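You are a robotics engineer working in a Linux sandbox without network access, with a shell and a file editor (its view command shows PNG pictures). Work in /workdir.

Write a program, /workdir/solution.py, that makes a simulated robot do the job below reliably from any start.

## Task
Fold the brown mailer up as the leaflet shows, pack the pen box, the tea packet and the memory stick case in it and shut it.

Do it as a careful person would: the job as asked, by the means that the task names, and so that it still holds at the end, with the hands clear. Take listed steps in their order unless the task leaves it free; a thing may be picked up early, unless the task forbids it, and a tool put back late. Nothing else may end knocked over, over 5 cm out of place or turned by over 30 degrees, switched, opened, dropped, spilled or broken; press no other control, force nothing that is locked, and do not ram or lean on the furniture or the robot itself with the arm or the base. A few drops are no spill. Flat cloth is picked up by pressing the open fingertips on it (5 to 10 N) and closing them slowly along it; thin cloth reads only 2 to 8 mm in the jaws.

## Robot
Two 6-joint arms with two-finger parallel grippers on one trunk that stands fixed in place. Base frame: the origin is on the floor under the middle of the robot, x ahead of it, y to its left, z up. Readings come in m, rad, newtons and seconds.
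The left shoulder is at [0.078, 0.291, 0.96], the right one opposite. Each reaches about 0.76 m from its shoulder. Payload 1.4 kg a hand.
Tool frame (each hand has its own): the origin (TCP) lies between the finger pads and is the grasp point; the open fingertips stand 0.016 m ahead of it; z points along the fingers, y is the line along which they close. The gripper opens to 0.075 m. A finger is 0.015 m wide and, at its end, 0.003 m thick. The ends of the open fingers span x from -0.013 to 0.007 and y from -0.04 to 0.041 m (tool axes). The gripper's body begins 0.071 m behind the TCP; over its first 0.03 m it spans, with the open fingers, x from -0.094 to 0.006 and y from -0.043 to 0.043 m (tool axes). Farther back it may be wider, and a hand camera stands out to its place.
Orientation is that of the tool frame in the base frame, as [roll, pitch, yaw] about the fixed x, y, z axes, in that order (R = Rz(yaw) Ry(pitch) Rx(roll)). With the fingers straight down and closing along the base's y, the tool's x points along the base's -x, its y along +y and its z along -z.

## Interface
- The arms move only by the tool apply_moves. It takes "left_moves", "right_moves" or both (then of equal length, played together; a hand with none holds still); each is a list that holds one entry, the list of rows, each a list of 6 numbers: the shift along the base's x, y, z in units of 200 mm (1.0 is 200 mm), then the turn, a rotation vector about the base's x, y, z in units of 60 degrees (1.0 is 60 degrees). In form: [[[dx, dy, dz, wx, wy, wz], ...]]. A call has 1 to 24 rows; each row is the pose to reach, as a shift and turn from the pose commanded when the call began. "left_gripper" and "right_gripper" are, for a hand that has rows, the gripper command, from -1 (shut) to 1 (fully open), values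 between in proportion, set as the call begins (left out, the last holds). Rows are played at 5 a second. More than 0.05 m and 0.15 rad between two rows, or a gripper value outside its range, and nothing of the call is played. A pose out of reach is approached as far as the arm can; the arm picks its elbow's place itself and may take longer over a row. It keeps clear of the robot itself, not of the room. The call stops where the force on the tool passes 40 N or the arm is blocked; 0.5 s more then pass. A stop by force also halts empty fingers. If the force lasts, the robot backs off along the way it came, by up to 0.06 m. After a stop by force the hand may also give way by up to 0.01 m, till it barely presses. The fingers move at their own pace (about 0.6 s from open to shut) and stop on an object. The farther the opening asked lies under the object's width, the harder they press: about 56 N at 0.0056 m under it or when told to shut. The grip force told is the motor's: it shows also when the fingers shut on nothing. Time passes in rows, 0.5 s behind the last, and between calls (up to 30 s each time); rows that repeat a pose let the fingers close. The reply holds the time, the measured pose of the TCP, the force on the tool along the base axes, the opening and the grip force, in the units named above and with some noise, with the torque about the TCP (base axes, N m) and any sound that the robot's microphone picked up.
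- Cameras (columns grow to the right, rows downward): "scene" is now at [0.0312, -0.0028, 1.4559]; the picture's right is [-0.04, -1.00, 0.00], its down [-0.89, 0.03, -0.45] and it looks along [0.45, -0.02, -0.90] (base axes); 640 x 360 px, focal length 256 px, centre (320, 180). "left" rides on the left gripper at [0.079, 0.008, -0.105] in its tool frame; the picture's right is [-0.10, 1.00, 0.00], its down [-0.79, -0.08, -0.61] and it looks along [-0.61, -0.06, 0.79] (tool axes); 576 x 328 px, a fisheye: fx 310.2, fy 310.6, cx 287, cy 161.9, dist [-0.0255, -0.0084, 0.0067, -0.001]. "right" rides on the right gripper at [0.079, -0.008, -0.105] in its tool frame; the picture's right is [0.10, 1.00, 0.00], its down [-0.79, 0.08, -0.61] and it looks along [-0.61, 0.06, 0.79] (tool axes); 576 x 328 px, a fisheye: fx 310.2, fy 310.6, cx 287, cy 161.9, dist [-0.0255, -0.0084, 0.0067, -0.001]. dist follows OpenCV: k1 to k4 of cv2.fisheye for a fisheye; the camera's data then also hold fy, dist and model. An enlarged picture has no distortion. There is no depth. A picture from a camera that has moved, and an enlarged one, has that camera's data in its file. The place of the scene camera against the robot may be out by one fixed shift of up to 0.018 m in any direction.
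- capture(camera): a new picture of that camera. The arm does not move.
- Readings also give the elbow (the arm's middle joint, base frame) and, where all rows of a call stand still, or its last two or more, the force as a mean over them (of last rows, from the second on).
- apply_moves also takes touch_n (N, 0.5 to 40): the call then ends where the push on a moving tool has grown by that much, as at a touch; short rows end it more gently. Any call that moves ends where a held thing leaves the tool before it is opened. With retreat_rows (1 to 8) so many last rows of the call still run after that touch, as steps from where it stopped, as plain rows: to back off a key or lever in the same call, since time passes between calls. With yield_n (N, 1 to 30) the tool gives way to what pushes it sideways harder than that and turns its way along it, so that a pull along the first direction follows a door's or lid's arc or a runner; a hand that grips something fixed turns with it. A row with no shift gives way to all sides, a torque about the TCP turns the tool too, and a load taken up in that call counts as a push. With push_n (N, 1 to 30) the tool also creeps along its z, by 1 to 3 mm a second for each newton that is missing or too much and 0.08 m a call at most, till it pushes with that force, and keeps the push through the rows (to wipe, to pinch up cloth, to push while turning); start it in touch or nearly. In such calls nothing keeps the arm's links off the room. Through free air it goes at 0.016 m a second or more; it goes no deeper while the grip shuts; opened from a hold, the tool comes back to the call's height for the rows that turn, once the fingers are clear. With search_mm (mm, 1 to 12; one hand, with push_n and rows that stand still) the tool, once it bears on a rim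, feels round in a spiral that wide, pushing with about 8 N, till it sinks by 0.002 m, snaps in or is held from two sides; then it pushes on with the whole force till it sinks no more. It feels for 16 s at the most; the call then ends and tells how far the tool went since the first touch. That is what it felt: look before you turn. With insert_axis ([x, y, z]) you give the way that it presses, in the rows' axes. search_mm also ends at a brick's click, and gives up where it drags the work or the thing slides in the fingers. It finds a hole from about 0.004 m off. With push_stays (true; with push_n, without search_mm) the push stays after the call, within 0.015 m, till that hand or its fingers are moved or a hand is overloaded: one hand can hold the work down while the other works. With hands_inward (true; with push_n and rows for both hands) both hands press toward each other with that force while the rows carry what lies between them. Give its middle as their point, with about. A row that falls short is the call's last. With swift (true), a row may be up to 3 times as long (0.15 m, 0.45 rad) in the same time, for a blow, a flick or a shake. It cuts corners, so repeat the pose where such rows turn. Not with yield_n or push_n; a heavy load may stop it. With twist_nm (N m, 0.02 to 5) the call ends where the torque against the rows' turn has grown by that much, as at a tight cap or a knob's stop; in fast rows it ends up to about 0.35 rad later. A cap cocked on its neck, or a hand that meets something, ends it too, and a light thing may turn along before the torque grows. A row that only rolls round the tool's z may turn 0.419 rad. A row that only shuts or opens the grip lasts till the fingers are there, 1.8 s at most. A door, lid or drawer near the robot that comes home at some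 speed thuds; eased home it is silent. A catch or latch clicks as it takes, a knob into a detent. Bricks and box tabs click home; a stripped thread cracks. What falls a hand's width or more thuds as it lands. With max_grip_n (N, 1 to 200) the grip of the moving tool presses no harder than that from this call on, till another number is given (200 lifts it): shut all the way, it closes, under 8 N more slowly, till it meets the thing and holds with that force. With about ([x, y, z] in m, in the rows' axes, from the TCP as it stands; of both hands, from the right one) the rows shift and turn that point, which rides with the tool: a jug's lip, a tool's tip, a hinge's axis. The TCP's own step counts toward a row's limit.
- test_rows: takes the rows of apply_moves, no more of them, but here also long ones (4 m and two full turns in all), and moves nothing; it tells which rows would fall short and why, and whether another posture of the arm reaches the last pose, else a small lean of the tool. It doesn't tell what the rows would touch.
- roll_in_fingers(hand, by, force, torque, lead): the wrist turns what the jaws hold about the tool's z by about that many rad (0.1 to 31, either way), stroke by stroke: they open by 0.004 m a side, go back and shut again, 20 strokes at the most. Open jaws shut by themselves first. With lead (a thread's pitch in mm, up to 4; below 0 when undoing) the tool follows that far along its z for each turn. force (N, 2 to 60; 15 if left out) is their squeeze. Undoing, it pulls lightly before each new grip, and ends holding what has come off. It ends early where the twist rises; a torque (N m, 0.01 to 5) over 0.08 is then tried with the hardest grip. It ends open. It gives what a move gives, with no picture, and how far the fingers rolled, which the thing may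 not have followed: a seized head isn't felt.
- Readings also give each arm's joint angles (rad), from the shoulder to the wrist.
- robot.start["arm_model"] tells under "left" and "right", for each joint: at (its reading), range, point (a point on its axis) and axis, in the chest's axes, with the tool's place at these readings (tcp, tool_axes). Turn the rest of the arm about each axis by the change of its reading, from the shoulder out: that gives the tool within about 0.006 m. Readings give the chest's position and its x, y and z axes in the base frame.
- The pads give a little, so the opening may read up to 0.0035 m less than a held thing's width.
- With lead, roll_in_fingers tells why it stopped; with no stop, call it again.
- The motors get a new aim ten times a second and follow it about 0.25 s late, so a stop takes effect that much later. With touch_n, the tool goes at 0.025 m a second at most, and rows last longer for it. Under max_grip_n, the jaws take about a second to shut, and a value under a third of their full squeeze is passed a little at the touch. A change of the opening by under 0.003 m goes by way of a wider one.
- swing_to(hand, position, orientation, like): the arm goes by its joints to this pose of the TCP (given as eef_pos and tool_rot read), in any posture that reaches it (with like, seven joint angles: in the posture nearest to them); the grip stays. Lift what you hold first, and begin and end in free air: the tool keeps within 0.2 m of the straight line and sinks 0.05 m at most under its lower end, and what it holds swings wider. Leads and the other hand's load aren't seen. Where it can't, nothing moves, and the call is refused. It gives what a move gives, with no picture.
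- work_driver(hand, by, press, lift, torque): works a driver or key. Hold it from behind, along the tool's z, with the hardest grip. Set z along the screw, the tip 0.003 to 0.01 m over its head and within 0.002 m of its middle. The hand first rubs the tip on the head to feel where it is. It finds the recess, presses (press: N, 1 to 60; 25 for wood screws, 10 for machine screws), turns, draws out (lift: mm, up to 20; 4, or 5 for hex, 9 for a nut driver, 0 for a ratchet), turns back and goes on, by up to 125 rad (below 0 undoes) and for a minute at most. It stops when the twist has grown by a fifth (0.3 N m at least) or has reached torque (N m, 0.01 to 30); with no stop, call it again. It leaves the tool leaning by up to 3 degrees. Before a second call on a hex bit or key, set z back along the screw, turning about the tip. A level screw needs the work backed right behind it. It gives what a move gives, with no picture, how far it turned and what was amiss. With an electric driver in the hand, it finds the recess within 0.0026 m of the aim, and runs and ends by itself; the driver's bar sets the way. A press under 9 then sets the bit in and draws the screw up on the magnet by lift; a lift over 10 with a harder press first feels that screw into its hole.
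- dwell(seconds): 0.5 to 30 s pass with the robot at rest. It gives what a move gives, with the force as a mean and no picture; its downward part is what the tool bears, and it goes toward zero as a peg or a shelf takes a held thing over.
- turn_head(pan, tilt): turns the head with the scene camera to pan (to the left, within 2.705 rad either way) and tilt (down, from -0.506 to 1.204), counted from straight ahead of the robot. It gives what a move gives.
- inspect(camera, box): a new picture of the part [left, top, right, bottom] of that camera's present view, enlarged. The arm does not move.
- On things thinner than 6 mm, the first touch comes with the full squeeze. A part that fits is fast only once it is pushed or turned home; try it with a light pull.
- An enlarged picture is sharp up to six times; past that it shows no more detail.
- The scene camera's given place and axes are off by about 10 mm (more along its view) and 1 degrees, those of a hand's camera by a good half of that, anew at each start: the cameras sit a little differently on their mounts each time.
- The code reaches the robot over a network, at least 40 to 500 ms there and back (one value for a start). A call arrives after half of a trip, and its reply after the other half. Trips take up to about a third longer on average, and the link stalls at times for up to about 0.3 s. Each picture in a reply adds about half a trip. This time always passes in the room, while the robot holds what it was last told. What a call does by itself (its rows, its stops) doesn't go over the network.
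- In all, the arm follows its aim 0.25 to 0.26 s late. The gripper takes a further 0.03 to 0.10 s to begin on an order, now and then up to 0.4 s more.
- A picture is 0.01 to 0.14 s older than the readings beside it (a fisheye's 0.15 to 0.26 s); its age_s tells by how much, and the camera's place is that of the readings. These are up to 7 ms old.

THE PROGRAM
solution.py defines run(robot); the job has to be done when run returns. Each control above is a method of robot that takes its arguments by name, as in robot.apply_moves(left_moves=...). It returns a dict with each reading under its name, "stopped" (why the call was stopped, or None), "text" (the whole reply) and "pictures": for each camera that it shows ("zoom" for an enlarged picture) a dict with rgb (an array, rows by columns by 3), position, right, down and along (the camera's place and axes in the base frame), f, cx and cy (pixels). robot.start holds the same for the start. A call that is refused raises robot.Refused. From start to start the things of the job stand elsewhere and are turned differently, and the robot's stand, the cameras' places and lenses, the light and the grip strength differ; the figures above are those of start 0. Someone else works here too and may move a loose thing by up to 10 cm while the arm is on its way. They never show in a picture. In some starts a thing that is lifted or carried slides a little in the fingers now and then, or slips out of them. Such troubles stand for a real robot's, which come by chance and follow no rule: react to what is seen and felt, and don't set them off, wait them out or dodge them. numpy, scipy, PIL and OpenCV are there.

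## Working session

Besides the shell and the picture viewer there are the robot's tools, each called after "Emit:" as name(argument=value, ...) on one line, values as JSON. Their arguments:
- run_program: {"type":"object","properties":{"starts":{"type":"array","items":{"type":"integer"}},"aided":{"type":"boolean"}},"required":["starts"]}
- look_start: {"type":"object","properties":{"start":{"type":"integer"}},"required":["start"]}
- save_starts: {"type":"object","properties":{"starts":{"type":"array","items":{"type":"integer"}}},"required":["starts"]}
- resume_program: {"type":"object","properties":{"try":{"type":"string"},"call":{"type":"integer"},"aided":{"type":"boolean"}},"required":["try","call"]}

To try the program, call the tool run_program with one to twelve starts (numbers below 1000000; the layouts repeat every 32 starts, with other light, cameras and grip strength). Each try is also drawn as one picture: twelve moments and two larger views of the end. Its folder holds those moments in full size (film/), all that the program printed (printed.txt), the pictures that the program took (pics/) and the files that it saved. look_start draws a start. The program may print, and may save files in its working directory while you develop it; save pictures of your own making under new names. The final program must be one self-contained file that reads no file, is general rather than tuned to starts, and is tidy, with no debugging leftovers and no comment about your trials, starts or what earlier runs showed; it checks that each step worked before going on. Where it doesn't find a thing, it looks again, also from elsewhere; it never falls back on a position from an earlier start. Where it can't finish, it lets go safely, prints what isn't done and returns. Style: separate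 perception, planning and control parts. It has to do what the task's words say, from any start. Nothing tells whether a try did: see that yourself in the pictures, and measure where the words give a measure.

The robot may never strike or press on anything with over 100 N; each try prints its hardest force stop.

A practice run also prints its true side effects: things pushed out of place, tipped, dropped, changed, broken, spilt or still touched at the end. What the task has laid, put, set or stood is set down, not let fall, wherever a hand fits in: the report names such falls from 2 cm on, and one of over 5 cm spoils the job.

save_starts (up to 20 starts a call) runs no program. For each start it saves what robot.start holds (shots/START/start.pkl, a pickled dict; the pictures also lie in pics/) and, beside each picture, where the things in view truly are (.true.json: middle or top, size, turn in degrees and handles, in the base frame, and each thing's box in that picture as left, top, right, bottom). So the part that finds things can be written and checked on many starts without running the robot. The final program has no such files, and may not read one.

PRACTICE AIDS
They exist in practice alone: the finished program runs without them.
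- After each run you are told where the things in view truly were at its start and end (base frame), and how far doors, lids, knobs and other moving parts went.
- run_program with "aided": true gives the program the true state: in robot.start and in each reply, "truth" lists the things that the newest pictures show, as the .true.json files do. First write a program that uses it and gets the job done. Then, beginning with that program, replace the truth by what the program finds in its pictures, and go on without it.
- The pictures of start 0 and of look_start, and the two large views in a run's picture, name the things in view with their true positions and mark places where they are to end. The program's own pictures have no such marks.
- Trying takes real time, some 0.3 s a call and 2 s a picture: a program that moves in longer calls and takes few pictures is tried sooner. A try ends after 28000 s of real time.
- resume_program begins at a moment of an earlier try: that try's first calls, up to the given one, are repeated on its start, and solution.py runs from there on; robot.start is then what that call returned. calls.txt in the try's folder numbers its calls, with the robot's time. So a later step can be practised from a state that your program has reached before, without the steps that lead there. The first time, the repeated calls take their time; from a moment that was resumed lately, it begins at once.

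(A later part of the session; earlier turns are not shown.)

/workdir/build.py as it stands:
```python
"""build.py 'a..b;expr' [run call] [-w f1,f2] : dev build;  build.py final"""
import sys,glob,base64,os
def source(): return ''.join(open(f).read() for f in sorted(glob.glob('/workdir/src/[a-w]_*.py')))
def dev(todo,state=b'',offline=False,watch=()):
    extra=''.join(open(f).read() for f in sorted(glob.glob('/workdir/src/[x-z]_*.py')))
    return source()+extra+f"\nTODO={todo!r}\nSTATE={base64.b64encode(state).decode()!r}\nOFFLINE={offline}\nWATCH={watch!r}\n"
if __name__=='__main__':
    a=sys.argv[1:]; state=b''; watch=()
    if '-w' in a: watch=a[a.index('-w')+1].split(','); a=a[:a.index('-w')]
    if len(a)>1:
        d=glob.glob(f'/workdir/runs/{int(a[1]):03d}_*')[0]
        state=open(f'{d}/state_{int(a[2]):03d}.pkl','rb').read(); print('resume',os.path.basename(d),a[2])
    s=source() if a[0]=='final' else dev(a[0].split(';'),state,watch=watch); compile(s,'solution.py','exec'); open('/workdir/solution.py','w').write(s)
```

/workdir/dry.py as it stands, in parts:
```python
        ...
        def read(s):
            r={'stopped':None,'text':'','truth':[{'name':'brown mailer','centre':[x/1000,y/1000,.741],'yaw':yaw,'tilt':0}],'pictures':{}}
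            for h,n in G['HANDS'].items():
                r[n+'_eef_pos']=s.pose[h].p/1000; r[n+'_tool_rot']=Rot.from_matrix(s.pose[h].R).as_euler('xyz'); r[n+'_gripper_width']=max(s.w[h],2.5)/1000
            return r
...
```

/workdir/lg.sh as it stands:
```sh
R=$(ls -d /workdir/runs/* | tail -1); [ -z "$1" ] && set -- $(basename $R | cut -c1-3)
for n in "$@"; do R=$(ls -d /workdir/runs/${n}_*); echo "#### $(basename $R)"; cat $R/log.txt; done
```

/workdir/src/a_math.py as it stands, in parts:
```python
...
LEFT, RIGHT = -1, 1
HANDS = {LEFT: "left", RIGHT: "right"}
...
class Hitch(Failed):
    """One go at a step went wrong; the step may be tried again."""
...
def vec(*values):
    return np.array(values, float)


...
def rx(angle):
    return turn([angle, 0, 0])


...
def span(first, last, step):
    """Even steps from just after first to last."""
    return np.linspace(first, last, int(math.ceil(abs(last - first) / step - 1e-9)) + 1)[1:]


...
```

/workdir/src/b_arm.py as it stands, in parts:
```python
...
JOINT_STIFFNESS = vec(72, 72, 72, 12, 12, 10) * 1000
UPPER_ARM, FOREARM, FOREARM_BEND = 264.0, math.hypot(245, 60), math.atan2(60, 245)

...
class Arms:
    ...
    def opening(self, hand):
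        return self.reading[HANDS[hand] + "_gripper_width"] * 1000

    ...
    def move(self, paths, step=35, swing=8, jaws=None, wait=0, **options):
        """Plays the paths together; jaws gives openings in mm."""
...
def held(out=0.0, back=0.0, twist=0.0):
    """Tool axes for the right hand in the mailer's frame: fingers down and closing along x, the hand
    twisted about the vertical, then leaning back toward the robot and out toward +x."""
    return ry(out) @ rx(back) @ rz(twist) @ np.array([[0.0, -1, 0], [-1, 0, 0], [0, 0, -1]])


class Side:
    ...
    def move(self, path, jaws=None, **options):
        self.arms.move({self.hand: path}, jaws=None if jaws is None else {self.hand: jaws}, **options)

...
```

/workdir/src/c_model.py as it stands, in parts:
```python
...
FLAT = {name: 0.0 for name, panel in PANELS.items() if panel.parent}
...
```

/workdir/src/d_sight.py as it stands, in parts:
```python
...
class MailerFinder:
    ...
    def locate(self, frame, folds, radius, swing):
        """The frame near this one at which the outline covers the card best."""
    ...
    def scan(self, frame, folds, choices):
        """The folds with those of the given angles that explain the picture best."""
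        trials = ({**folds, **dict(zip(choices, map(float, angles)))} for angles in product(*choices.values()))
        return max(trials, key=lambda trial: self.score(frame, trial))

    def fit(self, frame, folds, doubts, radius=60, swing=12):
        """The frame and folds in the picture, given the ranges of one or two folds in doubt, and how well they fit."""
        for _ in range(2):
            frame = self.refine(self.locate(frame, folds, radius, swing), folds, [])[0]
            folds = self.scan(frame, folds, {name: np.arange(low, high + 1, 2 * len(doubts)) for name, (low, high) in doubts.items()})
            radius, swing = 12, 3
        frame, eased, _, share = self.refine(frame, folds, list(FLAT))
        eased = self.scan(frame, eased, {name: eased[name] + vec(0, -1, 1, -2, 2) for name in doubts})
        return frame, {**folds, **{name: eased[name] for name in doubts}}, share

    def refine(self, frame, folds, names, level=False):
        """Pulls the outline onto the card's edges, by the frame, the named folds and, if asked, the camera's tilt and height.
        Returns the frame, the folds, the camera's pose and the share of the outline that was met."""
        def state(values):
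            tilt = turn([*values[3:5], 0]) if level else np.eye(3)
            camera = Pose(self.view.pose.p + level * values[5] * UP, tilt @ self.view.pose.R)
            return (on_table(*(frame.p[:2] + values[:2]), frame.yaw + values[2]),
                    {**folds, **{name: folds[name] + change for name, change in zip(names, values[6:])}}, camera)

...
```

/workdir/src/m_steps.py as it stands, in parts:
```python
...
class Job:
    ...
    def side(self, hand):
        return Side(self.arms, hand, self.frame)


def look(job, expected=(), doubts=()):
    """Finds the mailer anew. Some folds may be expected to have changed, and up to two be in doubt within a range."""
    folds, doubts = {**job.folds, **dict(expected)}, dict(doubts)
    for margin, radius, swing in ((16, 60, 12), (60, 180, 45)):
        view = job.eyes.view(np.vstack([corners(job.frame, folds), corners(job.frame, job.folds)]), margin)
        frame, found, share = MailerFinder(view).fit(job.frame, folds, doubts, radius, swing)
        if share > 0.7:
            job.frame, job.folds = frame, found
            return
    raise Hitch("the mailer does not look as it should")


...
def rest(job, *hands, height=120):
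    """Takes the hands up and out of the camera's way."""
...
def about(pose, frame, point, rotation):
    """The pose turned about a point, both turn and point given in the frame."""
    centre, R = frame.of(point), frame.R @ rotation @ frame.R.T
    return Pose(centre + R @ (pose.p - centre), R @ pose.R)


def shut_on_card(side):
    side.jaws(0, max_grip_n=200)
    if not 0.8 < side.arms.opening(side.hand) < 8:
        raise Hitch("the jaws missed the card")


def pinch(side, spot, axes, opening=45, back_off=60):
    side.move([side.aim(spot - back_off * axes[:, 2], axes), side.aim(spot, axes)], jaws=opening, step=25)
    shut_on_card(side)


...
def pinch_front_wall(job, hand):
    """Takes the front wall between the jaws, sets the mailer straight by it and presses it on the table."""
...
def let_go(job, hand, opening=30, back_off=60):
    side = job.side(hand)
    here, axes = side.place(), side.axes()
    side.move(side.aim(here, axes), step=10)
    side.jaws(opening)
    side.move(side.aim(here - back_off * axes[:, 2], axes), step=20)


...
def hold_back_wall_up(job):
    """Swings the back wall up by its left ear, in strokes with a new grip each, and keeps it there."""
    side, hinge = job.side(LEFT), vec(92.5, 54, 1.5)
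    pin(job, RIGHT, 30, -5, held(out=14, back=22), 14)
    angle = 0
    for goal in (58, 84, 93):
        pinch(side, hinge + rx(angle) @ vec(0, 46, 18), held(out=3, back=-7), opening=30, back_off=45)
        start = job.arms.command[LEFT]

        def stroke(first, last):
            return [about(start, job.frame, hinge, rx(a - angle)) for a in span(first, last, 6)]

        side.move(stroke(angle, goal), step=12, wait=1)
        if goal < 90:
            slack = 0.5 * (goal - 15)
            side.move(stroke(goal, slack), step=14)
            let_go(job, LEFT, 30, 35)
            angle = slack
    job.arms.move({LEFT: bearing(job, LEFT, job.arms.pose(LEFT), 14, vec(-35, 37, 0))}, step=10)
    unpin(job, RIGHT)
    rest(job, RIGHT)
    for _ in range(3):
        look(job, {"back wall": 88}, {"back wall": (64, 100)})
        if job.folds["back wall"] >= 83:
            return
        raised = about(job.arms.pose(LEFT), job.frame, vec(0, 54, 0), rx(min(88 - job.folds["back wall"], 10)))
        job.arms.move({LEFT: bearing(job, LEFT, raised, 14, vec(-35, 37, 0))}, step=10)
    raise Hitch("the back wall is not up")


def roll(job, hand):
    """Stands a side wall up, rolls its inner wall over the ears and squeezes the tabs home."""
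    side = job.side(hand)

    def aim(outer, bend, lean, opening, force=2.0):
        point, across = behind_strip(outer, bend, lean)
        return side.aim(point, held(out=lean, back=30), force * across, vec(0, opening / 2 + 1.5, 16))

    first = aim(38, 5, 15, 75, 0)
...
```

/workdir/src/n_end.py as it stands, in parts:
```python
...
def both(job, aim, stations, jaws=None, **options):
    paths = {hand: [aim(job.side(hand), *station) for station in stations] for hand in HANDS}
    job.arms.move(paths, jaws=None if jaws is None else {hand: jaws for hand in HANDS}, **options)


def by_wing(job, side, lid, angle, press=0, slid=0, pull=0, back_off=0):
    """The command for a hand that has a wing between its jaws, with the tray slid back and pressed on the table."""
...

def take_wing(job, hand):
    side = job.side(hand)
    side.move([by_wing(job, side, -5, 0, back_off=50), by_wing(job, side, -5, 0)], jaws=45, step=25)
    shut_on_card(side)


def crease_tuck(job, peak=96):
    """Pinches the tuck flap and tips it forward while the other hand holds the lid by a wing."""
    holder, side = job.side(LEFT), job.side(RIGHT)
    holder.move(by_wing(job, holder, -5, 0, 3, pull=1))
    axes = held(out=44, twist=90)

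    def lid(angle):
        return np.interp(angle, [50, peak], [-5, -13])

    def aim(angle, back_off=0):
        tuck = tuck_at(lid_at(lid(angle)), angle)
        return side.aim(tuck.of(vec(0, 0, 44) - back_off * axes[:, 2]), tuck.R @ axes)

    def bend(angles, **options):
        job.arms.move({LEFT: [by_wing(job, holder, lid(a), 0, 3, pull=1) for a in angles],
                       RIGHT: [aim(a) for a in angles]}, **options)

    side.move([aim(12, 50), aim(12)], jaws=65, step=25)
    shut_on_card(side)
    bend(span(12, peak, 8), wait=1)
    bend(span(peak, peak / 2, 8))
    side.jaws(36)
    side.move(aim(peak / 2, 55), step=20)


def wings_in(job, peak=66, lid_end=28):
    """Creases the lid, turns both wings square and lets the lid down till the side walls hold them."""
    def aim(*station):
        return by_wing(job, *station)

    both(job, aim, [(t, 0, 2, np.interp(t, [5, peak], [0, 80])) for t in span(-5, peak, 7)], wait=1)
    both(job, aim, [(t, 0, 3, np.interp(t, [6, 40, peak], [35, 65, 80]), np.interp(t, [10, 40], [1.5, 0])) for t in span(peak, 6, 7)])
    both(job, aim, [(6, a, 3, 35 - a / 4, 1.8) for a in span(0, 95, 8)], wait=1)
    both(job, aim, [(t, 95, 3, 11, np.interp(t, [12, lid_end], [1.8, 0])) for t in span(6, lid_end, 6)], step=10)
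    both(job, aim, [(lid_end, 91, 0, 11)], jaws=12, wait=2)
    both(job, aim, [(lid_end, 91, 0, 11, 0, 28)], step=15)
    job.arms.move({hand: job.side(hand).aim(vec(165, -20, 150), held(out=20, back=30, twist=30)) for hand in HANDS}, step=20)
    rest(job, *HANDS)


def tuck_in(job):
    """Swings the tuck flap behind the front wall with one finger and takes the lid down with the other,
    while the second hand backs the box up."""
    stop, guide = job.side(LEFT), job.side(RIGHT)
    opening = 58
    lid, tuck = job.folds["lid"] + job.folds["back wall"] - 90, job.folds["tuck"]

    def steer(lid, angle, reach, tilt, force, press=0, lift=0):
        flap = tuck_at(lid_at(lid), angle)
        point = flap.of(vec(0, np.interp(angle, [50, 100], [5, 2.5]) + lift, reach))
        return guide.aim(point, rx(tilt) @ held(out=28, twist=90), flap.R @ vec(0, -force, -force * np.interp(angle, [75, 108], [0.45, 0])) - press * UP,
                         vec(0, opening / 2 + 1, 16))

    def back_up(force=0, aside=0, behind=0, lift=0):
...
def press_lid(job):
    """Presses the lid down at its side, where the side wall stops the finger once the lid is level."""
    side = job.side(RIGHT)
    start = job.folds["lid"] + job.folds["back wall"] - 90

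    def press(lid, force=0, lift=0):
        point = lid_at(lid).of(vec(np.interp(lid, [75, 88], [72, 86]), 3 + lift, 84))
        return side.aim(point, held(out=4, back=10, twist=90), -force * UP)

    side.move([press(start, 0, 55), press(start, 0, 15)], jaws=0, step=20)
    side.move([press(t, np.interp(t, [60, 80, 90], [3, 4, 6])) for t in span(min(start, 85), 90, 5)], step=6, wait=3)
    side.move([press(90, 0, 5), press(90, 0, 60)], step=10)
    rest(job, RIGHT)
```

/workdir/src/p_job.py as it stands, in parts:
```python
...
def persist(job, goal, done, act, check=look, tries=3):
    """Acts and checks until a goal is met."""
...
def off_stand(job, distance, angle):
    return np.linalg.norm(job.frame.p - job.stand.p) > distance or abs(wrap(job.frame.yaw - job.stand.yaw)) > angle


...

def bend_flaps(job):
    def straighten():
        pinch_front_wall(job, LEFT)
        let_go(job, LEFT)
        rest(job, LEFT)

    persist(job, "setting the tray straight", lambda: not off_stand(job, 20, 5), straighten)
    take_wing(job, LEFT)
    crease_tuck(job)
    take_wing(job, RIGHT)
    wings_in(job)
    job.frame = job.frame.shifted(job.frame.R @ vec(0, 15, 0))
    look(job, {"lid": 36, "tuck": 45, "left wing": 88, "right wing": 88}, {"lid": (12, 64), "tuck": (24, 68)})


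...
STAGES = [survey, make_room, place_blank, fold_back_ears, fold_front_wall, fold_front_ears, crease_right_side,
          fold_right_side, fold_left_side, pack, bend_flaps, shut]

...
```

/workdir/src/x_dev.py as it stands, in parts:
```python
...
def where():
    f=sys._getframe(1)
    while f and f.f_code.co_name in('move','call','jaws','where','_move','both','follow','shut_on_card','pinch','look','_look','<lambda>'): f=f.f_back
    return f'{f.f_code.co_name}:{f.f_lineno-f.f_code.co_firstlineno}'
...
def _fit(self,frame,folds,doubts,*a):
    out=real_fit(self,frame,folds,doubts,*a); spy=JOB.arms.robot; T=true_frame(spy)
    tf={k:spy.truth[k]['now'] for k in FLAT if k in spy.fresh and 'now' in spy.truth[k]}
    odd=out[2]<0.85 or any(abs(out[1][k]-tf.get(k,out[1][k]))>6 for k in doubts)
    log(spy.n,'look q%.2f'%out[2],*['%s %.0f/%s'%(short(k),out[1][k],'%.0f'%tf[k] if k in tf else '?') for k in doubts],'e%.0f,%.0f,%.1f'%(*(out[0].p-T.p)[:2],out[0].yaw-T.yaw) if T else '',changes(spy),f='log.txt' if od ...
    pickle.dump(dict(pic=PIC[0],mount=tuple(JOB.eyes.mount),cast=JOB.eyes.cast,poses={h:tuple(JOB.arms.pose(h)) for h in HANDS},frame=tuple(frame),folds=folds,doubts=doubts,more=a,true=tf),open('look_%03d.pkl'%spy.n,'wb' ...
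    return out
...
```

```bash
cd /workdir && python3 - <<'E'
p='src/m_steps.py'; s=open(p).read()
s=s.replace("for goal in (58, 84, 93):","for goal in (58, 84, 87):").replace("        if goal < 90:\n","        if goal < 87:\n")
a=s.index("    for _ in range(3):\n        look(job, {\"back wall\": 88}"); b=s.index("def roll(")
s=s[:a]+'''    trim_back_wall(job)


def trim_back_wall(job):
    """Sets the held back wall just short of upright, where the side strip passes in front of the lid's wing."""
    start, total = job.arms.command[LEFT], 0
    for _ in range(5):
        look(job, {"back wall": 87}, {"back wall": (64, 102)})
        if 84 <= job.folds["back wall"] <= 88:
            return
        total = np.clip(total + 86 - job.folds["back wall"], -14, 8)
        job.arms.move({LEFT: about(start, job.frame, vec(0, 54, 0), rx(total))}, step=10)
    if not 81 <= job.folds["back wall"] <= 90:
        raise Hitch("the back wall is not up")


'''+s[b:]
open(p,'w').write(s)
E
python3 build.py 'fold_right_side..' 67 153 -w roll,trim_back_wall
```

```text
resume 067_start5 153
```

Emit:
resume_program(try="067_start5", call=153, aided=true)

```text
start 5: the program ran to its end; ended at 682 s after 191 calls; force stops 0; side effects: none; picture: runs/069_start5/film.png
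truly, at the start (base frame, m): brown mailer middle [0.38, 0.131, 0.741], turned -70.0 degrees; pen box middle [0.31, -0.154, 0.748], turned -85.0 degrees; brown mailer inside top [0.383, 0.132, 0.743], turned -70.0 degrees; tea packet middle [0.427, -0.253, 0.748], turned 165.0 degrees; memory stick case middle [0.539, -0.307, 0.748], turned -60.0 degrees; brown mailer front wall middle [0.296, 0.1, 0.741], turned to 0.0 degrees (shut 90.0, open 0.0); brown mailer right front ear middle [0.336, -0.009, 0.741], turned to -0.0 degrees (shut 90.0, open 0.0); brown mailer left front ear middle [0.257, 0.21, 0.741], turned to -0.0 degrees (shut 90.0, open 0.0); brown mailer right outer wall middle [0.424, 0.007, 0.741], turned to -0.0 degrees (shut 90.0, open 0.0); brown mailer left outer wall middle [0.335, 0.254, 0.741], turned to -0.0 degrees (shut 90.0, open 0.0); brown mailer back wall middle [0.464, 0.161, 0.741], turned to -0.0 degrees (shut 90.0, open 0.0); brown mailer right inner wall middle [0.45, -0.066, 0.741], turned to 0.0 degrees (shut 90.0, open 0.0); brown mailer right wall top middle [0.437, -0.03, 0.741], turned to 0.0 degrees (shut 90.0, open 0.0); brown mailer left wall top middle [0.322, 0.291, 0.741], turned to 0.0 degrees (shut 90.0, open 0.0); brown mailer right back ear middle [0.502, 0.051, 0.741], turned to 0.0 degrees (shut 90.0, open 0.0); brown mailer left back ear middle [0.423, 0.27, 0.741], turned to 0.0 degrees (shut 90.0, open 0.0)
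truly, at the end (base frame, m): brown mailer middle [0.399, 0.003, 0.741], turned -79.0 degrees; pen box middle [0.386, -0.001, 0.751], turned -83.0 degrees; brown mailer inside top [0.403, 0.004, 0.743], turned -79.0 degrees; tea packet middle [0.38, 0.017, 0.767], turned -82.0 degrees; memory stick case middle [0.427, 0.025, 0.751], turned 101.0 degrees; red t-shirt middle [0.48, 0.628, 0.77]; brown mailer left lid wing middle [0.408, 0.113, 0.855], turned to 34.0 degrees (shut 90.0, open 0.0); brown mailer left wall top middle [0.38, 0.094, 0.813], turned to 80.7 degrees (shut 90.0, open 0.0); brown mailer left outer wall middle [0.38, 0.097, 0.777], turned to 89.6 degrees (shut 90.0, open 0.0); brown mailer left front ear middle [0.349, 0.088, 0.777], turned to 89.5 degrees (shut 90.0, open 0.0); brown mailer left inner wall middle [0.381, 0.09, 0.779], turned to 98.6 degrees (shut 90.0, open 0.0); brown mailer left back ear middle [0.414, 0.101, 0.778], turned to 89.5 degrees (shut 90.0, open 0.0); brown mailer right front ear middle [0.386, -0.094, 0.777], turned to 89.5 degrees (shut 90.0, open 0.0); brown mailer right lid wing middle [0.449, -0.095, 0.855], turned to 35.7 degrees (shut 90.0, open 0.0); brown mailer right wall top middle [0.417, -0.088, 0.813], turned to 81.6 degrees (shut 90.0, open 0.0); brown mailer right outer wall middle [0.418, -0.091, 0.777], turned to 89.6 degrees (shut 90.0, open 0.0)
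truly, parts that move: brown mailer front wall turns from 90 (shut) to 0 (open) degrees: 0 at the start, 0 to 90.6 on the way, 87.7 at the end; brown mailer right front ear turns from 90 (shut) to 0 (open) degrees: -0 at the start, -0 to 95.4 on the way, 89.5 at the end; brown mailer left front ear turns from 90 (shut) to 0 (open) degrees: -0 at the start, -0 to 94.7 on the way, 89.5 at the end; brown mailer right outer wall turns from 90 (shut) to 0 (open) degrees: -0 at the start, -0 to 90.5 on the way, 89.6 at the end; brown mailer left outer wall turns from 90 (shut) to 0 (open) degrees: -0 at the start, -0 to 90.5 on the way, 89.6 at the end; brown mailer back wall turns from 90 (shut) to 0 (open) degrees: -0 at the start, -0 to 87.5 on the way, 82.6 at the end; brown mailer right inner wall turns from 90 (shut) to 0 (open) degrees: 0 at the start, 0 to 111.5 on the way, 97.8 at the end; brown mailer right wall top turns from 90 (shut) to 0 (open) degrees: 0 at the start, 0 to 97.7 on the way, 81.6 at the end
Stopped: the mailer does not look as it should. Not done: shut
```

```bash
cd /workdir && sh lg.sh; grep "roll:\|trim" $(ls -d runs/* | tail -1)/moves.txt | cut -c1-140 | head -40
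```

```text
#### 069_start5
176 look q0.92 BW 88/88 e-5,-1,-0.4  @394,49,-89
179 look q0.91 BW 87/86 e-5,-1,-0.2  @394,49,-89
  !! 198 roll:22 heard: click, click
215 look q0.96 Row 89/? BW 84/? e-4,-1,-0.8  @399,49,-85
== fold_right_side done 215 t441  @399,49,-85
227 look q0.94 Low 47/? e-4,-1,-0.3  @394,33,-88
  !! 248 roll:24 heard: click, click
263 look q0.95 Low 90/90 BW 84/? e-4,-1,-0.7  @396,34,-88
== fold_left_side done 263 t513  @396,34,-88
266 things p none
== pack done 305 t593  @395,34,-88
  !! 319 wings_in:7 left hand out of reach: row 13 (row 13: the arm would meet the other arm; short by 0.004 m and 0.052 rad)
  !! 320 wings_in:8 left hand out of reach: row 1 (row 1: the arm would meet the other arm; short by 0.006 m and 0.017 rad)
  !! 321 wings_in:9 left hand out of reach: row 1 (row 1: the arm would meet the other arm; short by 0.008 m and 0.07 rad)
325 look q0.85 lid 24/? tuck 32/? e-5,-1,-0.4  @427,15,-81
== bend_flaps done 325 t636  @427,15,-81
339 look q0.69 lid 117/? tuck 14/? e21,7,0.1  @399,3,-79
340 look q0.69 lid 142/? tuck 7/? e4,4,-0.1  @399,3,-79
  HITCH 340 the mailer does not look as it should
Stopped: the mailer does not look as it should. Not done: shut
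END FW=88 Rfe=90 Lfe=90 Row=90 Low=90 BW=83 Riw=98 Rwt=82 Lwt=81 Rbe=90 Lbe=90 Liw=99 Lw=34 lid=26 Rw=36 tuck=60 p[  1 -14  11] t[-17 -16  27] m[-16  32  11]
178 trim_back_wall:8 l[95 32 43] F[ 3.5 -3.5 -9.5] w2.0 BW=86 @394,49,-89
181 roll:9 r[247   0  67] F[-0.8  1.2 -2.1] w74.7  @394,49,-89
183 roll:10 r[111  -2 113] F[-1.3  0.2 -0.8] w74.6 Row=90 Riw=12 Rwt=20 Rw=1 @394,49,-89
185 roll:13 r[85 -3 73] F[-1.5  0.6 -2.6] w74.7 Rwt=73 @394,49,-89
187 roll:13 r[78 -2 51] F[ 0.5  0.4 -2.4] w61.8 Riw=21 Rwt=96 @394,49,-89
189 roll:13 r[85  2 35] F[ 1.2  0.  -2. ] w45.8 Riw=47 Rbe=93 @394,49,-89
191 roll:13 r[89  2 28] F[ 1.7  0.1 -1.5] w28.1 Rfe=90 Row=89 Riw=64 Rwt=98 Rbe=90 @394,49,-89
193 roll:19 r[89 22 26] F[ 0.1  3.3 -2.9] w28.1 Lbe=86 @397,47,-87
195 roll:20 r[92 25 26] F[-0.4  2.7 -2.8] w9.0 Row=90 Riw=112 Rwt=68 @399,50,-86
197 roll:21 r[92 25 26] F[-0.4  2.7 -2.8] w9.5 Riw=111 Rwt=69 @399,50,-86
  !! 198 roll:22 heard: click, click
199 roll:22 r[94 28 23] F[-1.8  5.1 -9.2] w10.4 Riw=101 Rwt=80 @400,50,-85
201 roll:24 r[94 29 14] F[ -0.5   3.4 -13.1] w10.6 Riw=100 Rwt=81 @400,50,-85
203 roll:27 r[95 28 14] F[ -0.8   4.7 -17.8] w10.8  @400,50,-85
205 roll:28 r[92 29 16] F[-0.   0.8 -1.4] w10.8  @400,50,-85
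207 roll:29 r[91 30 24] F[ 0.5 -1.2  2.1] w25.9 Riw=98 @400,50,-85
209 roll:30 r[93  3 95] F[ 0.4 -0.8  1.8] w25.9  @400,50,-85
229 roll:9 l[248   3  70] F[-1.2  1.9 -3.8] w74.5 Low=45 @395,33,-88
231 roll:10 l[112  -1 114] F[-1.8  0.5 -1.5] w74.4 Low=90 Lwt=18 Liw=12 @395,33,-88
233 roll:13 l[86 -2 74] F[-2.2  1.1 -3.7] w74.4 Lwt=76 @395,33,-88
235 roll:13 l[77 -1 53] F[ 0.4  0.8 -3.2] w61.6 Lwt=84 Liw=37 @395,33,-88
237 roll:13 l[86  0 35] F[ 0.9  0.7 -2.7] w45.8 Lfe=92 Low=89 Lwt=86 Lbe=89 Liw=66 @395,33,-88
239 roll:13 l[88  1 27] F[ 1.9  0.3 -1.2] w27.7 Lfe=90 Liw=80 @395,33,-88
241 roll:19 l[84 25 27] F[ 1.   2.8 -2.6] w27.8 Lwt=83 @395,33,-88
243 roll:20 l[92 27 26] F[-0.3  2.6 -3.1] w8.5 Low=90 Lwt=73 Liw=108 @396,34,-88
245 roll:21 l[92 27 26] F[-0.3  2.6 -3.1] w9.2  @396,34,-88
247 roll:22 l[93 29 21] F[ -1.4   5.7 -10.2] w9.5 Lwt=77 Liw=103 @396,34,-88
  !! 248 roll:24 heard: click, click
249 roll:24 l[93 28 17] F[ -0.7   5.7 -16.4] w9.5 Lwt=80 Liw=101 @396,34,-88
251 roll:27 l[92 27 16] F[ -0.9   7.5 -21.8] w9.5  @396,34,-88
253 roll:28 l[91 29 21] F[-0.4  1.4 -2.8] w9.5  @396,34,-89
255 roll:29 l[92 29 25] F[ 0.2 -0.3  1.2] w25.6  @396,34,-89
257 roll:30 l[93  7 96] F[ 0.5 -2.4  3.4] w25.6  @396,34,-89
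```

```bash
cd /workdir && sed -n '/pack done/,$p' runs/069_start5/moves.txt | cut -c1-175 | head -44
```

```text
== pack done 305 t593  @395,34,-88
== bend_flaps 305
306 take_wing:2 l[132  68 131] F[-0.8  0.1 -0.9] w44.6  @395,34,-88
307 take_wing:3 l[131  70 130] F[-0.3 -0.2 -0.5] w2.0  @392,33,-87
308 crease_tuck:3 l[131  67 129] F[ 0.  -1.1 -3.7] w2.0  @391,33,-86
309 crease_tuck:17 r[ -1  67 223] F[-0.3  0.2 -0.9] w65.1  @391,33,-86
310 crease_tuck:18 r[ -2  68 224] F[ 0.  -0.1 -0.9] w1.9 tuck=18 @392,33,-86
311 bend:1 r[ -1  43 178] F[ 1.6 -2.2  0.6] w1.9 l[132  77 126] F[ 0.2 -1.4 -3. ] w2.0 lid=-5 tuck=98 @389,34,-88 T2
312 bend:1 r[ -1  44 208] F[ 1.4 -1.9  0.7] w1.9 l[132  69 129] F[-0.1 -1.  -3.8] w2.0 lid=-2 tuck=56 @389,34,-88 T1
313 crease_tuck:21 r[  0  42 206] F[ 0.3 -0.6  0.3] w36.1 tuck=49 @389,33,-88 T1
314 crease_tuck:22 r[ 37  14 236] F[ 0.1  0.1 -0.1] w36.1  @389,33,-88 T1
315 take_wing:2 r[131  68 131] F[-0.4  0.1 -0.8] w45.0  @389,33,-88 T1
316 take_wing:3 r[131  56 131] F[-1.   2.1 -1.6] w2.4 Lw=4 lid=2 Rw=-5 @381,38,-92 T2
317 wings_in:5 r[136  93  92] F[-0.6 -0.8 -1.8] w2.3 l[128  94 106] F[-0.   0.9 -4.2] w2.3 Liw=99 Lw=1 Rw=-1 @476,34,-90
318 wings_in:6 r[132  87 127] F[-0.1 -1.1 -3.6] w2.3 l[131  99 132] F[ 0.3 -3.  -3.4] w2.3 Lw=4 Rw=-4 @429,40,-92
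  !! 319 wings_in:7 left hand out of reach: row 13 (row 13: the arm would meet the other arm; short by 0.004 m and 0.052 rad)
319 wings_in:7 r[ 89  25 122] F[0. 0. 0.] w3.6 l[ 84  33 132] F[-0.  0.  0.] w6.1 Lw=86 Rw=86 @404,36,-92 T2
  !! 320 wings_in:8 left hand out of reach: row 1 (row 1: the arm would meet the other arm; short by 0.006 m and 0.017 rad)
320 wings_in:8 r[ 87  26 121] F[0. 0. 0.] w2.0 l[ 78  26 132] F[-0.  0.  0.] w4.5 Lw=88 lid=15 Rw=94 @399,29,-90 T4
  !! 321 wings_in:9 left hand out of reach: row 1 (row 1: the arm would meet the other arm; short by 0.008 m and 0.07 rad)
321 wings_in:9 r[ 89 -10  83] F[0. 0. 0.] w12.2 l[94 -4 90] F[-0.  0.  0.] w12.4 Lwt=81 Lw=44 @427,15,-81
322 wings_in:10 r[ 82 -19 111] F[ 0.1 -1.1 -0.1] w12.2 l[ 85 -19 110] F[-0.3 -0.4 -0.1] w12.4 Rw=47 @427,15,-81
323 wings_in:11 r[164 -21 153] F[-0.5  1.2 -2. ] w12.2 l[164 -21 151] F[-0.3  0.5 -1. ] w12.4 tuck=46 @427,15,-81
324 rest:6 r[ 456 -144  172] F[ 0.4 -0.3  1.5] w12.2 l[ 397 -119  173] F[ 0.5 -0.1  0.9] w12.4  @427,15,-81
325 look q0.85 lid 24/? tuck 32/? e-5,-1,-0.4  @427,15,-81
== bend_flaps done 325 t636  @427,15,-81
== shut 325
327 tuck_in:20 l[-8 73 56] F[-0.2 -0.5  0.1] w0.0 lid=26 @416,12,-77
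328 tuck_in:22 r[  1  29 222] F[ 0.1 -0.4  0.6] w57.8  @416,12,-77
329 tuck_in:23 r[  0  -9 180] F[-0.5 -1.4 -2. ] w57.6 l[-8 72 56] F[-0.2 -0.4 -0. ] w0.0 lid=29 tuck=78 @416,12,-77
330 tuck_in:24 r[  1 -19 150] F[-1.2  2.9 -3.6] w57.5 l[-9 65 53] F[-0.2 -0.6  0. ] w0.0 lid=40 tuck=94 @416,12,-77
331 tuck_in:25 r[  1  -3 135] F[-0.8  2.9 -3.1] w57.5 l[-9 64 54] F[-0.2 -1.8 -0. ] w0.0 Lw=32 Rw=32 tuck=118 @416,13,-77
332 tuck_in:26 r[  2   3 120] F[-0.6  3.1 -2.5] w57.6 l[-9 64 54] F[-0.1 -2.1 -0. ] w0.0 tuck=126 @416,13,-77
333 tuck_in:27 r[-1  5 94] F[ 0.4 -1.1 -2.7] w58.2 l[-9 64 54] F[-0.5 -0.2 -0.4] w0.0 tuck=120 @416,12,-77
334 tuck_in:30 r[  1   6 102] F[ 0.  -1.3 -2.8] w58.8 l[-8 68 56] F[-0.8  0.4 -0.6] w0.0 Lw=34 lid=31 Rw=36 tuck=118 @414,12,-77
335 tuck_in:30 r[  3  -6 101] F[-0.2 -1.1 -2.3] w75.2 l[-9 69 57] F[-0.7  0.4 -0.6] w0.0 tuck=78 @408,10,-77
336 tuck_in:32 r[ 28 -17 168] F[ 0.3 -0.1  0.7] w74.7 lid=26 tuck=60 @399,3,-79
337 tuck_in:33 l[ 92  89 114] F[-0.2  0.   0.3] w0.0  @399,3,-79
338 rest:6 r[ 413 -224  178] F[ 0.6 -0.5 -2.8] w74.6 l[ 434 -100  175] F[ 0.2  0.1 -0.4] w0.0  @399,3,-79
339 look q0.69 lid 117/? tuck 14/? e21,7,0.1  @399,3,-79
340 look q0.69 lid 142/? tuck 7/? e4,4,-0.1  @399,3,-79
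  HITCH 340 the mailer does not look as it should
Stopped: the mailer does not look as it should. Not done: shut
341 withdraw:4 r[ 411 -222  181] F[ 0.4 -0.3 -1.9] w74.6 l[ 435 -100  175] F[-0.1  0.  -0.1] w0.0  @399,3,-79
```

```bash
cd /workdir && ls runs/069_start5/pics | grep zoom.png | tail -12 | tr '\n' ' '; cat mont.py
```

```text
306_zoom.png 317_zoom.png 318_zoom.png 320_zoom.png 332_zoom.png 333_zoom.png 335_zoom.png 347_zoom.png 348_zoom.png 369_zoom.png 384_zoom.png 385_zoom.png import sys
from PIL import Image, ImageDraw
def mont(files,out,cols=3,scale=1.0,labels=None):
    ims=[Image.open(f).convert('RGB') if isinstance(f,str) else f for f in files]
    w=max(int(i.width*scale) for i in ims);h=max(int(i.height*scale) for i in ims)
    rows=(len(ims)+cols-1)//cols
    M=Image.new('RGB',(w*cols,h*rows))
    for k,i in enumerate(ims):
        i=i.resize((int(i.width*scale),int(i.height*scale)),Image.LANCZOS)
        d=ImageDraw.Draw(i)
        d.text((3,3),labels[k] if labels else (files[k][-30:] if isinstance(files[k],str) else str(k)),fill=(255,255,0))
        M.paste(i,((k%cols)*w,(k//cols)*h))
    M.save(out)
if __name__=='__main__':
    mont(sys.argv[4:],sys.argv[1],int(sys.argv[2]),float(sys.argv[3]))
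```

```bash
cd /workdir && P=runs/069_start5/pics; python3 mont.py v/a.png 2 0.7 $P/348_zoom.png $P/369_zoom.png; sed -n '/== pack 2/,/pack done/p' runs/069_start5/moves.txt | cut -c1-130 | grep -v "rest:" | head -40; grep -n "wings_in\|take_wing" runs/06[456]_start22/log.txt | head -3; sed -n 1,30p runs/064_start22/log.txt | cut -c1-170
```

```text
== pack 263
264 things p@303,-193 e-5,1,2 t@426,-288 e-6,0,0 m@539,-307 e-5,-3,0
265 take:8 r[223 -99  54] F[-0.3  1.1 -5.7] w72.0  @396,34,-88
266 things p none
267 take:13 r[223 -99   5] F[-0.   0.3 -3. ] w72.0  @396,34,-88
268 take:16 r[ 222 -100    4] F[ 0.2  0.3 -0.8] w42.5  @396,34,-88
269 take:20 r[ 224 -102   44] F[-0.  -0.4  3.8] w42.3  @396,34,-88
270 put_in:7 r[ 1 -2 90] F[0.2 0.1 1. ] w42.3  @396,34,-88
271 set_down:2 r[ 1 -3  8] F[-0.4  0.7 -3.7] w42.2  @396,34,-88
272 set_down:6 r[ 2 -4  7] F[ 0.1 -0.1  0.5] w48.4  @395,34,-88
273 put_in:10 r[ 1 -1 87] F[ 0.1 -0.2  1.7] w48.4  @395,34,-88
274 put_in:11 r[215 -13 106] F[-0.1 -0.4  1.5] w48.4  @395,34,-88
276 look q0.97 e-5,-0,-0.3  @395,34,-88
277 things t@426,-288 e-6,0,0 m@539,-307 e-5,-3,0
278 take:8 r[321  23  54] F[ 0.2  0.5 -2.8] w75.3  @395,34,-88
279 things t@426,-288 e-10,2,0
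280 take:13 r[322  20   4] F[ 0.1 -0.  -1.2] w75.3  @395,34,-88
281 take:16 r[322  20   3] F[0.  0.  0.1] w51.4  @395,34,-88
282 take:20 r[321  17  46] F[0.2 0.2 0.9] w50.8  @395,34,-88
284 put_in:7 r[-2 -2 92] F[0.3 0.2 0.4] w50.8  @395,34,-88
285 set_down:2 r[ 0 -2 25] F[-0.2  0.6 -3.7] w50.8  @395,34,-88
286 set_down:6 r[ 0 -3 24] F[ 0.2 -0.   0.5] w56.9  @395,34,-88
287 put_in:10 r[ 2 -2 89] F[-0.  -0.   1.3] w56.9  @395,34,-88
288 put_in:11 r[216 -16 106] F[-0.1 -0.1  1.1] w56.9  @395,34,-88
290 look q0.96 e-5,-1,-0.3  @395,34,-88
291 things m@539,-307 e-5,-3,0
292 take:8 r[347 134  53] F[ 0.1  0.5 -1.6] w69.9  @395,34,-88
293 things m@539,-307 e-7,-1,0
294 take:13 r[347 132   4] F[ 0.1  0.1 -1.3] w69.9  @395,34,-88
295 take:16 r[346 131   4] F[ 0.2  0.4 -0.5] w39.6  @395,34,-88
296 take:20 r[347 130  43] F[ 0.2 -0.1  1.6] w39.4  @395,34,-88
298 put_in:7 r[-2 -1 95] F[ 0.2  0.2 -0.4] w39.4  @395,34,-88
299 set_down:2 r[ 0 -2 42] F[-0.3  0.7 -4.1] w39.4  @395,34,-88
300 set_down:6 r[ 1 -4 41] F[0.  0.1 0.2] w45.0  @395,34,-88
301 put_in:10 r[ 0 -1 88] F[ 0.2 -0.   1.5] w45.0  @395,34,-88
302 put_in:11 r[214 -13 107] F[-0.  -0.2  0.7] w45.0  @395,34,-88
304 look q0.97 e-5,-1,-0.3  @395,34,-88
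305 things
== pack done 305 t593  @395,34,-88
== wings(job)
 290  l [131.3  68.6 130.4] F [-0.4 -0.1 -0.5] w 2.2
 294  r [ 43.8  35.3 197.2] F [-1.5  1.6 -1.1] w 1.9
 295  Rfe=89.4 Row=89.5 Rwt=89.1 Riw=90.3 FW=83.5 Rbe=89.4 BW=83.4 Lfe=89.4 Rw=-1.1 Low=89.6 lid=2.3 Liw=96.4 Lwt=82.9 Lbe=89.4 Lw=-1.1 tuck flap=71.9 @ [409, 39, 743] -9
 299  lid=0.8 Lw=-0.6 tuck flap=34.4 @ [409, 40, 742] -90.0 
 301  r [-18.7  47.8 195.7] F [ 0.2 -1.1 -5.1] w 0.0
 302  Lw=0.2 tuck flap=71.6 @ [407, 41, 742] -91.0 
 304  Lw=6.0 tuck flap=38.5 @ [396, 47, 743] -97.0 1
 306  r [131.4  68.4 131.4] F [-0.6  0.1 -0.8] w 0.1
 308  Rw=4.8 Lw=2.7 @ [473, 29, 741] -96.0 
 310  Rw=1.5 Lw=7.0 @ [437, 40, 742] -99.0 1
 312  Rfe=91.1 Row=90.4 Rbe=91.1 Rw=82.4 Lw=100.2 @ [403, 46, 749] -97.0 9
 314  Rfe=89.5 Row=89.7 Rbe=89.5 Rw=87.6 Lw=96.3 @ [423, 40, 743] -92.0 1
 316  Rw=91.1 Lw=90.1 @ [425, 48, 742] -91.0 
 320  Rw=79.4 lid=23.0 Lw=79.8 tuck flap=30.1 @ [394, 89, 741] -93.0 
   state 321
== shut(job)
 325   @ [386, 89, 741] -90.0 
 326  r [ -5.3 -34.3 171. ] F [-0.9 -1.8 -3.6] w 58.0
 327  Rw=81.7 lid=27.5 Liw=93.0 Lwt=87.4 Lw=82.1 tuck flap=80.4 @ [385, 89, 742] -90.0 1
 328  r [ -8.3 -36.  142.9] F [-0.4 -0.4 -3.8] w 58.1
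 329  tuck flap=47.4 @ [385, 89, 741] -90.0 
 330  r [ -9.  -13.1 146.4] F [-2.7  1.7 -7.4] w 58.1
 331  Rw=81.2 lid=26.4 Lwt=86.4 Lw=81.4 @ [386, 89, 748] -90.0 7
 332  r [-12.2 -15.6 138.5] F [-2.1  3.5 -7.1] w 57.7
 333  lid=25.7 tuck flap=45.8 @ [384, 89, 741] -89.0 
 334  r [-20.7 -10.1 113.3] F [ -2.2   1.6 -10.3] w 58.1
 335  tuck flap=68.9 @ [384, 90, 741] -89.0 
 336  r [-19.8 -17.1 130. ] F [-1.4  0.3 -5. ] w 58.0
 337  tuck flap=48.1 @ [384, 90, 741] -88.0 
```

View /workdir/v/a.png

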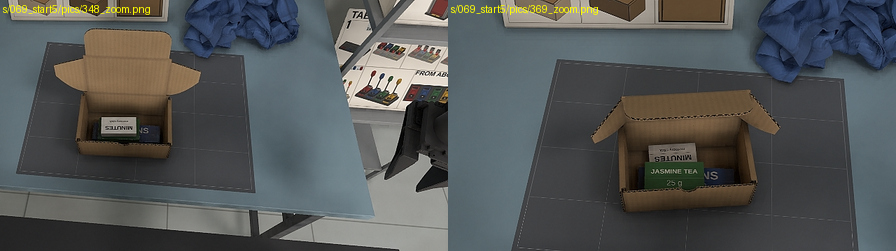

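```bash
cd /workdir && python3 - <<'E'
def sub(p,a,b,n=1):
    s=open(p).read(); assert a in s,(p,a); open(p,'w').write(s.replace(a,b) if n==0 else s.replace(a,b,n))
def between(p,a,b,new):
    s=open(p).read(); i=s.index(a); j=s.index(b,i) if b else len(s); open(p,'w').write(s[:i]+new+s[j:])
open('dev/ed.py','w').write('''def sub(p,a,b,n=1):
    p='/workdir/src/'+p+'.py'; s=open(p).read(); assert a in s,(p,a); open(p,'w').write(s.replace(a,b) if n==0 else s.replace(a,b,n))
def between(p,a,b,new):
    p='/workdir/src/'+p+'.py'; s=open(p).read(); i=s.index(a); j=s.index(b,i) if b else len(s); open(p,'w').write(s[:i]+new+s[j:])
''')
exec(open('dev/ed.py').read())
between('d_sight','    def fit(self','    def refine','''    def fit(self, frame, folds, doubts, radius=60, swing=12):
        """The frame and folds in the picture, and how well they fit. Each doubt gives the ranges of one or two folds."""
        names = [name for doubt in doubts for name in doubt]
        for _ in range(2):
            frame = self.refine(self.locate(frame, folds, radius, swing), folds, [])[0]
            for doubt in doubts:
                folds = self.scan(frame, folds, {name: np.arange(low, high + 1, 2 * len(doubt)) for name, (low, high) in doubt.items()})
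            radius, swing = 12, 3
        frame, eased, _, share = self.refine(frame, folds, list(FLAT))
        for doubt in doubts:
            eased = self.scan(frame, eased, {name: eased[name] + vec(0, -1, 1, -2, 2) for name in doubt})
        return frame, {**folds, **{name: eased[name] for name in names}}, share

''')
sub('m_steps','''def look(job, expected=(), doubts=()):
    """Finds the mailer anew. Some folds may be expected to have changed, and up to two be in doubt within a range."""
    folds, doubts = {**job.folds, **dict(expected)}, dict(doubts)''','''def look(job, expected=(), *doubts):
    """Finds the mailer anew. Some folds may be expected to have changed, and some be in doubt within a range."""
    folds = {**job.folds, **dict(expected)}''')
sub('x_dev',"    tf={k:","    groups=doubts; doubts=[k for d in doubts for k in d]\n    tf={k:")
sub('x_dev',"doubts=doubts,more","doubts=groups,more")
between('n_end','def take_wing','def crease_tuck','''def lid_angle(job):
    """How far the lid leans forward from upright."""
    return job.folds["lid"] + job.folds["back wall"] - 90


def take_wings(job, *hands):
    def path(hand):
        return [by_wing(job, job.side(hand), lid_angle(job), job.folds[HANDS[hand] + " wing"], back_off=back_off) for back_off in (50, 0)]

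    job.arms.move({hand: path(hand) for hand in hands}, jaws=dict.fromkeys(hands, 45), step=25)
    shut_on_card(job.arms, *hands)


''')
between('m_steps','def shut_on_card','def pinch(','''def shut_on_card(arms, *hands):
    arms.move({}, jaws=dict.fromkeys(hands, 0), wait=2, max_grip_n=200)
    if not all(0.8 < arms.opening(hand) < 8 for hand in hands):
        raise Hitch("the jaws missed the card")


''')
sub('m_steps','    shut_on_card(side)','    shut_on_card(side.arms, side.hand)')
sub('n_end','    shut_on_card(side)','    shut_on_card(job.arms, RIGHT)')
sub('n_end','''    holder.move(by_wing(job, holder, -5''','''    take_wings(job, LEFT)
    holder.move(by_wing(job, holder, -5''')
sub('n_end','''    side.move([aim(12, 50), aim(12)], jaws=65, step=25)''','''    start = max(job.folds["tuck"], 12)
    side.move([aim(start, 50), aim(start)], jaws=65, step=25)''')
sub('n_end','bend(span(12, peak, 8), wait=1)','bend(span(start, peak, 8), wait=1)')
sub('n_end','''    side.move(aim(peak / 2, 55), step=20)
''','''    side.move(aim(peak / 2, 55), step=20)
    let_go(job, LEFT, 40, 50)
    rest(job, *HANDS)
''')
between('n_end','def wings_in','def tuck_in','''def wings_in(job, peak=66, lifted=7, lowered=30):
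    """Creases the lid, turns both wings square and lets the lid down till the side walls hold them."""
    def aim(side, lid, angle, press, slid, pull=0, back_off=0, sway=0):
        return by_wing(job, side, lid, angle + sway * side.hand, press, slid, pull, back_off)

    start, turned = lid_angle(job), np.mean([job.folds[name + " wing"] for name in HANDS.values()])
    closer = (job.arms.offset[LEFT] - job.arms.offset[RIGHT])[1]
    square = min(90 + math.degrees((2 * 84.6 - closer - WRIST_GAP) / 362), 95)
    take_wings(job, *HANDS)
    if turned < 20:
        both(job, aim, [(t, 0, 2, np.interp(t, [5, peak], [0, 80])) for t in span(start, peak, 7)], wait=1)
        both(job, aim, [(t, 0, 3, np.interp(t, [lifted, 40, peak], [35, 65, 80]), np.interp(t, [10, 40], [1.5, 0]))
                        for t in span(peak, lifted, 7)])
    slid = 35 if turned < 20 else 0
    both(job, aim, [(lifted, a, 3, slid * (1 - a / 95), 1.8) for a in span(turned, square, 8)], wait=1)
    both(job, aim, [(t, square, 3, 0, np.interp(t, [12, lowered], [1.8, 0]), 0, sway)
                    for t, sway in ((13, 0), (19, 0), (23, 5), (25, -5), (27, 3), (lowered, 0))], step=10, swing=4)
    both(job, aim, [(lowered, 90, 0, 0)], jaws=12, wait=2)
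    both(job, aim, [(lowered, 90, 0, 0, 0, 28)], step=15)
    job.arms.move({hand: job.side(hand).aim(vec(165, -30, 150), held(out=20, back=30, twist=30)) for hand in HANDS}, step=20)
    rest(job, *HANDS)


''')
sub('n_end','''lid, tuck = job.folds["lid"] + job.folds["back wall"] - 90, job.folds["tuck"]''','''lid, tuck = lid_angle(job), job.folds["tuck"]''')
sub('n_end','''start = job.folds["lid"] + job.folds["back wall"] - 90''','start = lid_angle(job)')
sub('b_arm','UPPER_ARM, FOREARM,','WRIST_GAP = 145\nUPPER_ARM, FOREARM,')
between('p_job','def bend_flaps','STAGES','''def straighten(job):
    def act():
        pinch_front_wall(job, LEFT)
        let_go(job, LEFT)
        rest(job, LEFT)

    persist(job, "setting the tray straight", lambda: not off_stand(job, 20, 5), act)


def bend_tuck(job):
    straighten(job)
    persist(job, "bending the tuck flap", lambda: job.folds["tuck"] >= 38, lambda: crease_tuck(job),
            lambda job: look(job, {"tuck": 47}, {"lid": (-8, 8), "tuck": (0, 64)}))


def bend_wings(job):
    def check(job):
        look(job, {"lid": 34, "left wing": 85, "right wing": 85}, {"lid": (0, 60), "tuck": (28, 64)},
             {"left wing": (0, 92)}, {"right wing": (0, 92)})

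    straighten(job)
    persist(job, "turning the wings in", lambda: min(job.folds["left wing"], job.folds["right wing"]) > 68,
            lambda: wings_in(job), check, tries=4)


def shut(job):
    doubts = {"lid": (28, 104), "tuck": (28, 104)}
    tuck_in(job)
    look(job, {"lid": 68, "tuck": 90}, doubts)
    persist(job, "shutting the lid", lambda: lid_angle(job) > 83, lambda: press_lid(job),
            lambda job: look(job, {"lid": 96, "tuck": 82}, doubts))


''')
sub('p_job','pack, bend_flaps, shut','pack, bend_tuck, bend_wings, shut')
sub('x_dev',"'follow',","'follow','bend',")
E
python3 build.py 'bend_tuck..' 69 305 -w wings_in,tuck_in,press_lid
```

```text
resume 069_start5 305
```

Emit:
resume_program(try="069_start5", call=305, aided=true)

```text
start 5: the program ran to its end; ended at 704 s after 58 calls; force stops 0; side effects: none; picture: runs/070_start5/film.png
truly, at the start (base frame, m): brown mailer middle [0.38, 0.131, 0.741], turned -70.0 degrees; pen box middle [0.31, -0.154, 0.748], turned -85.0 degrees; brown mailer inside top [0.383, 0.132, 0.743], turned -70.0 degrees; tea packet middle [0.427, -0.253, 0.748], turned 165.0 degrees; memory stick case middle [0.539, -0.307, 0.748], turned -60.0 degrees; brown mailer front wall middle [0.296, 0.1, 0.741], turned to 0.0 degrees (shut 90.0, open 0.0); brown mailer right front ear middle [0.336, -0.009, 0.741], turned to -0.0 degrees (shut 90.0, open 0.0); brown mailer left front ear middle [0.257, 0.21, 0.741], turned to -0.0 degrees (shut 90.0, open 0.0); brown mailer right outer wall middle [0.424, 0.007, 0.741], turned to -0.0 degrees (shut 90.0, open 0.0); brown mailer left outer wall middle [0.335, 0.254, 0.741], turned to -0.0 degrees (shut 90.0, open 0.0); brown mailer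 back wall middle [0.464, 0.161, 0.741], turned to -0.0 degrees (shut 90.0, open 0.0); brown mailer right inner wall middle [0.45, -0.066, 0.741], turned to 0.0 degrees (shut 90.0, open 0.0); brown mailer right wall top middle [0.437, -0.03, 0.741], turned to 0.0 degrees (shut 90.0, open 0.0); brown mailer left wall top middle [0.322, 0.291, 0.741], turned to 0.0 degrees (shut 90.0, open 0.0); brown mailer right back ear middle [0.502, 0.051, 0.741], turned to 0.0 degrees (shut 90.0, open 0.0); brown mailer left back ear middle [0.423, 0.27, 0.741], turned to 0.0 degrees (shut 90.0, open 0.0)
truly, at the end (base frame, m): brown mailer middle [0.384, 0.037, 0.741], turned -91.0 degrees; pen box middle [0.372, 0.037, 0.751], turned -95.0 degrees; brown mailer inside top [0.388, 0.037, 0.743], turned -91.0 degrees; tea packet middle [0.372, 0.054, 0.767], turned -92.0 degrees; memory stick case middle [0.417, 0.047, 0.751], turned 89.0 degrees; brown mailer left lid wing middle [0.413, 0.142, 0.851], turned to 35.3 degrees (shut 90.0, open 0.0); brown mailer left wall top middle [0.386, 0.129, 0.813], turned to 81.4 degrees (shut 90.0, open 0.0); brown mailer left front ear middle [0.355, 0.13, 0.777], turned to 89.5 degrees (shut 90.0, open 0.0); red t-shirt middle [0.48, 0.628, 0.77]; brown mailer left outer wall middle [0.386, 0.133, 0.777], turned to 89.6 degrees (shut 90.0, open 0.0); brown mailer left inner wall middle [0.386, 0.126, 0.779], turned to 98.0 degrees (shut 90.0, open 0.0); brown mailer left back ear middle [0.421, 0.128, 0.778], turned to 89.7 degrees (shut 90.0, open 0.0); brown mailer tuck flap middle [0.369, 0.037, 0.915], turned to 45.7 degrees (shut 90.0, open 0.0); brown mailer right wall top middle [0.382, -0.056, 0.813], turned to 83.0 degrees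 (shut 90.0, open 0.0); brown mailer right lid wing middle [0.398, -0.05, 0.846], turned to 86.3 degrees (shut 90.0, open 0.0); brown mailer front wall middle [0.329, 0.038, 0.777], turned to 87.7 degrees (shut 90.0, open 0.0)
truly, parts that move: brown mailer front wall turns from 90 (shut) to 0 (open) degrees: 0 at the start, 0 to 90.6 on the way, 87.7 at the end; brown mailer right front ear turns from 90 (shut) to 0 (open) degrees: -0 at the start, -0 to 95.4 on the way, 89.5 at the end; brown mailer left front ear turns from 90 (shut) to 0 (open) degrees: -0 at the start, -0 to 94.7 on the way, 89.5 at the end; brown mailer right outer wall turns from 90 (shut) to 0 (open) degrees: -0 at the start, -0 to 90.5 on the way, 89.6 at the end; brown mailer left outer wall turns from 90 (shut) to 0 (open) degrees: -0 at the start, -0 to 90.5 on the way, 89.6 at the end; brown mailer back wall turns from 90 (shut) to 0 (open) degrees: -0 at the start, -0 to 87.5 on the way, 82.5 at the end; brown mailer right inner wall turns from 90 (shut) to 0 (open) degrees: 0 at the start, 0 to 111.5 on the way, 96.4 at the end; brown mailer right wall top turns from 90 (shut) to 0 (open) degrees: 0 at the start, 0 to 97.7 on the way, 83 at the end
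Stopped: turning the wings in: the jaws missed the card. Not done: bend wings, shut
```

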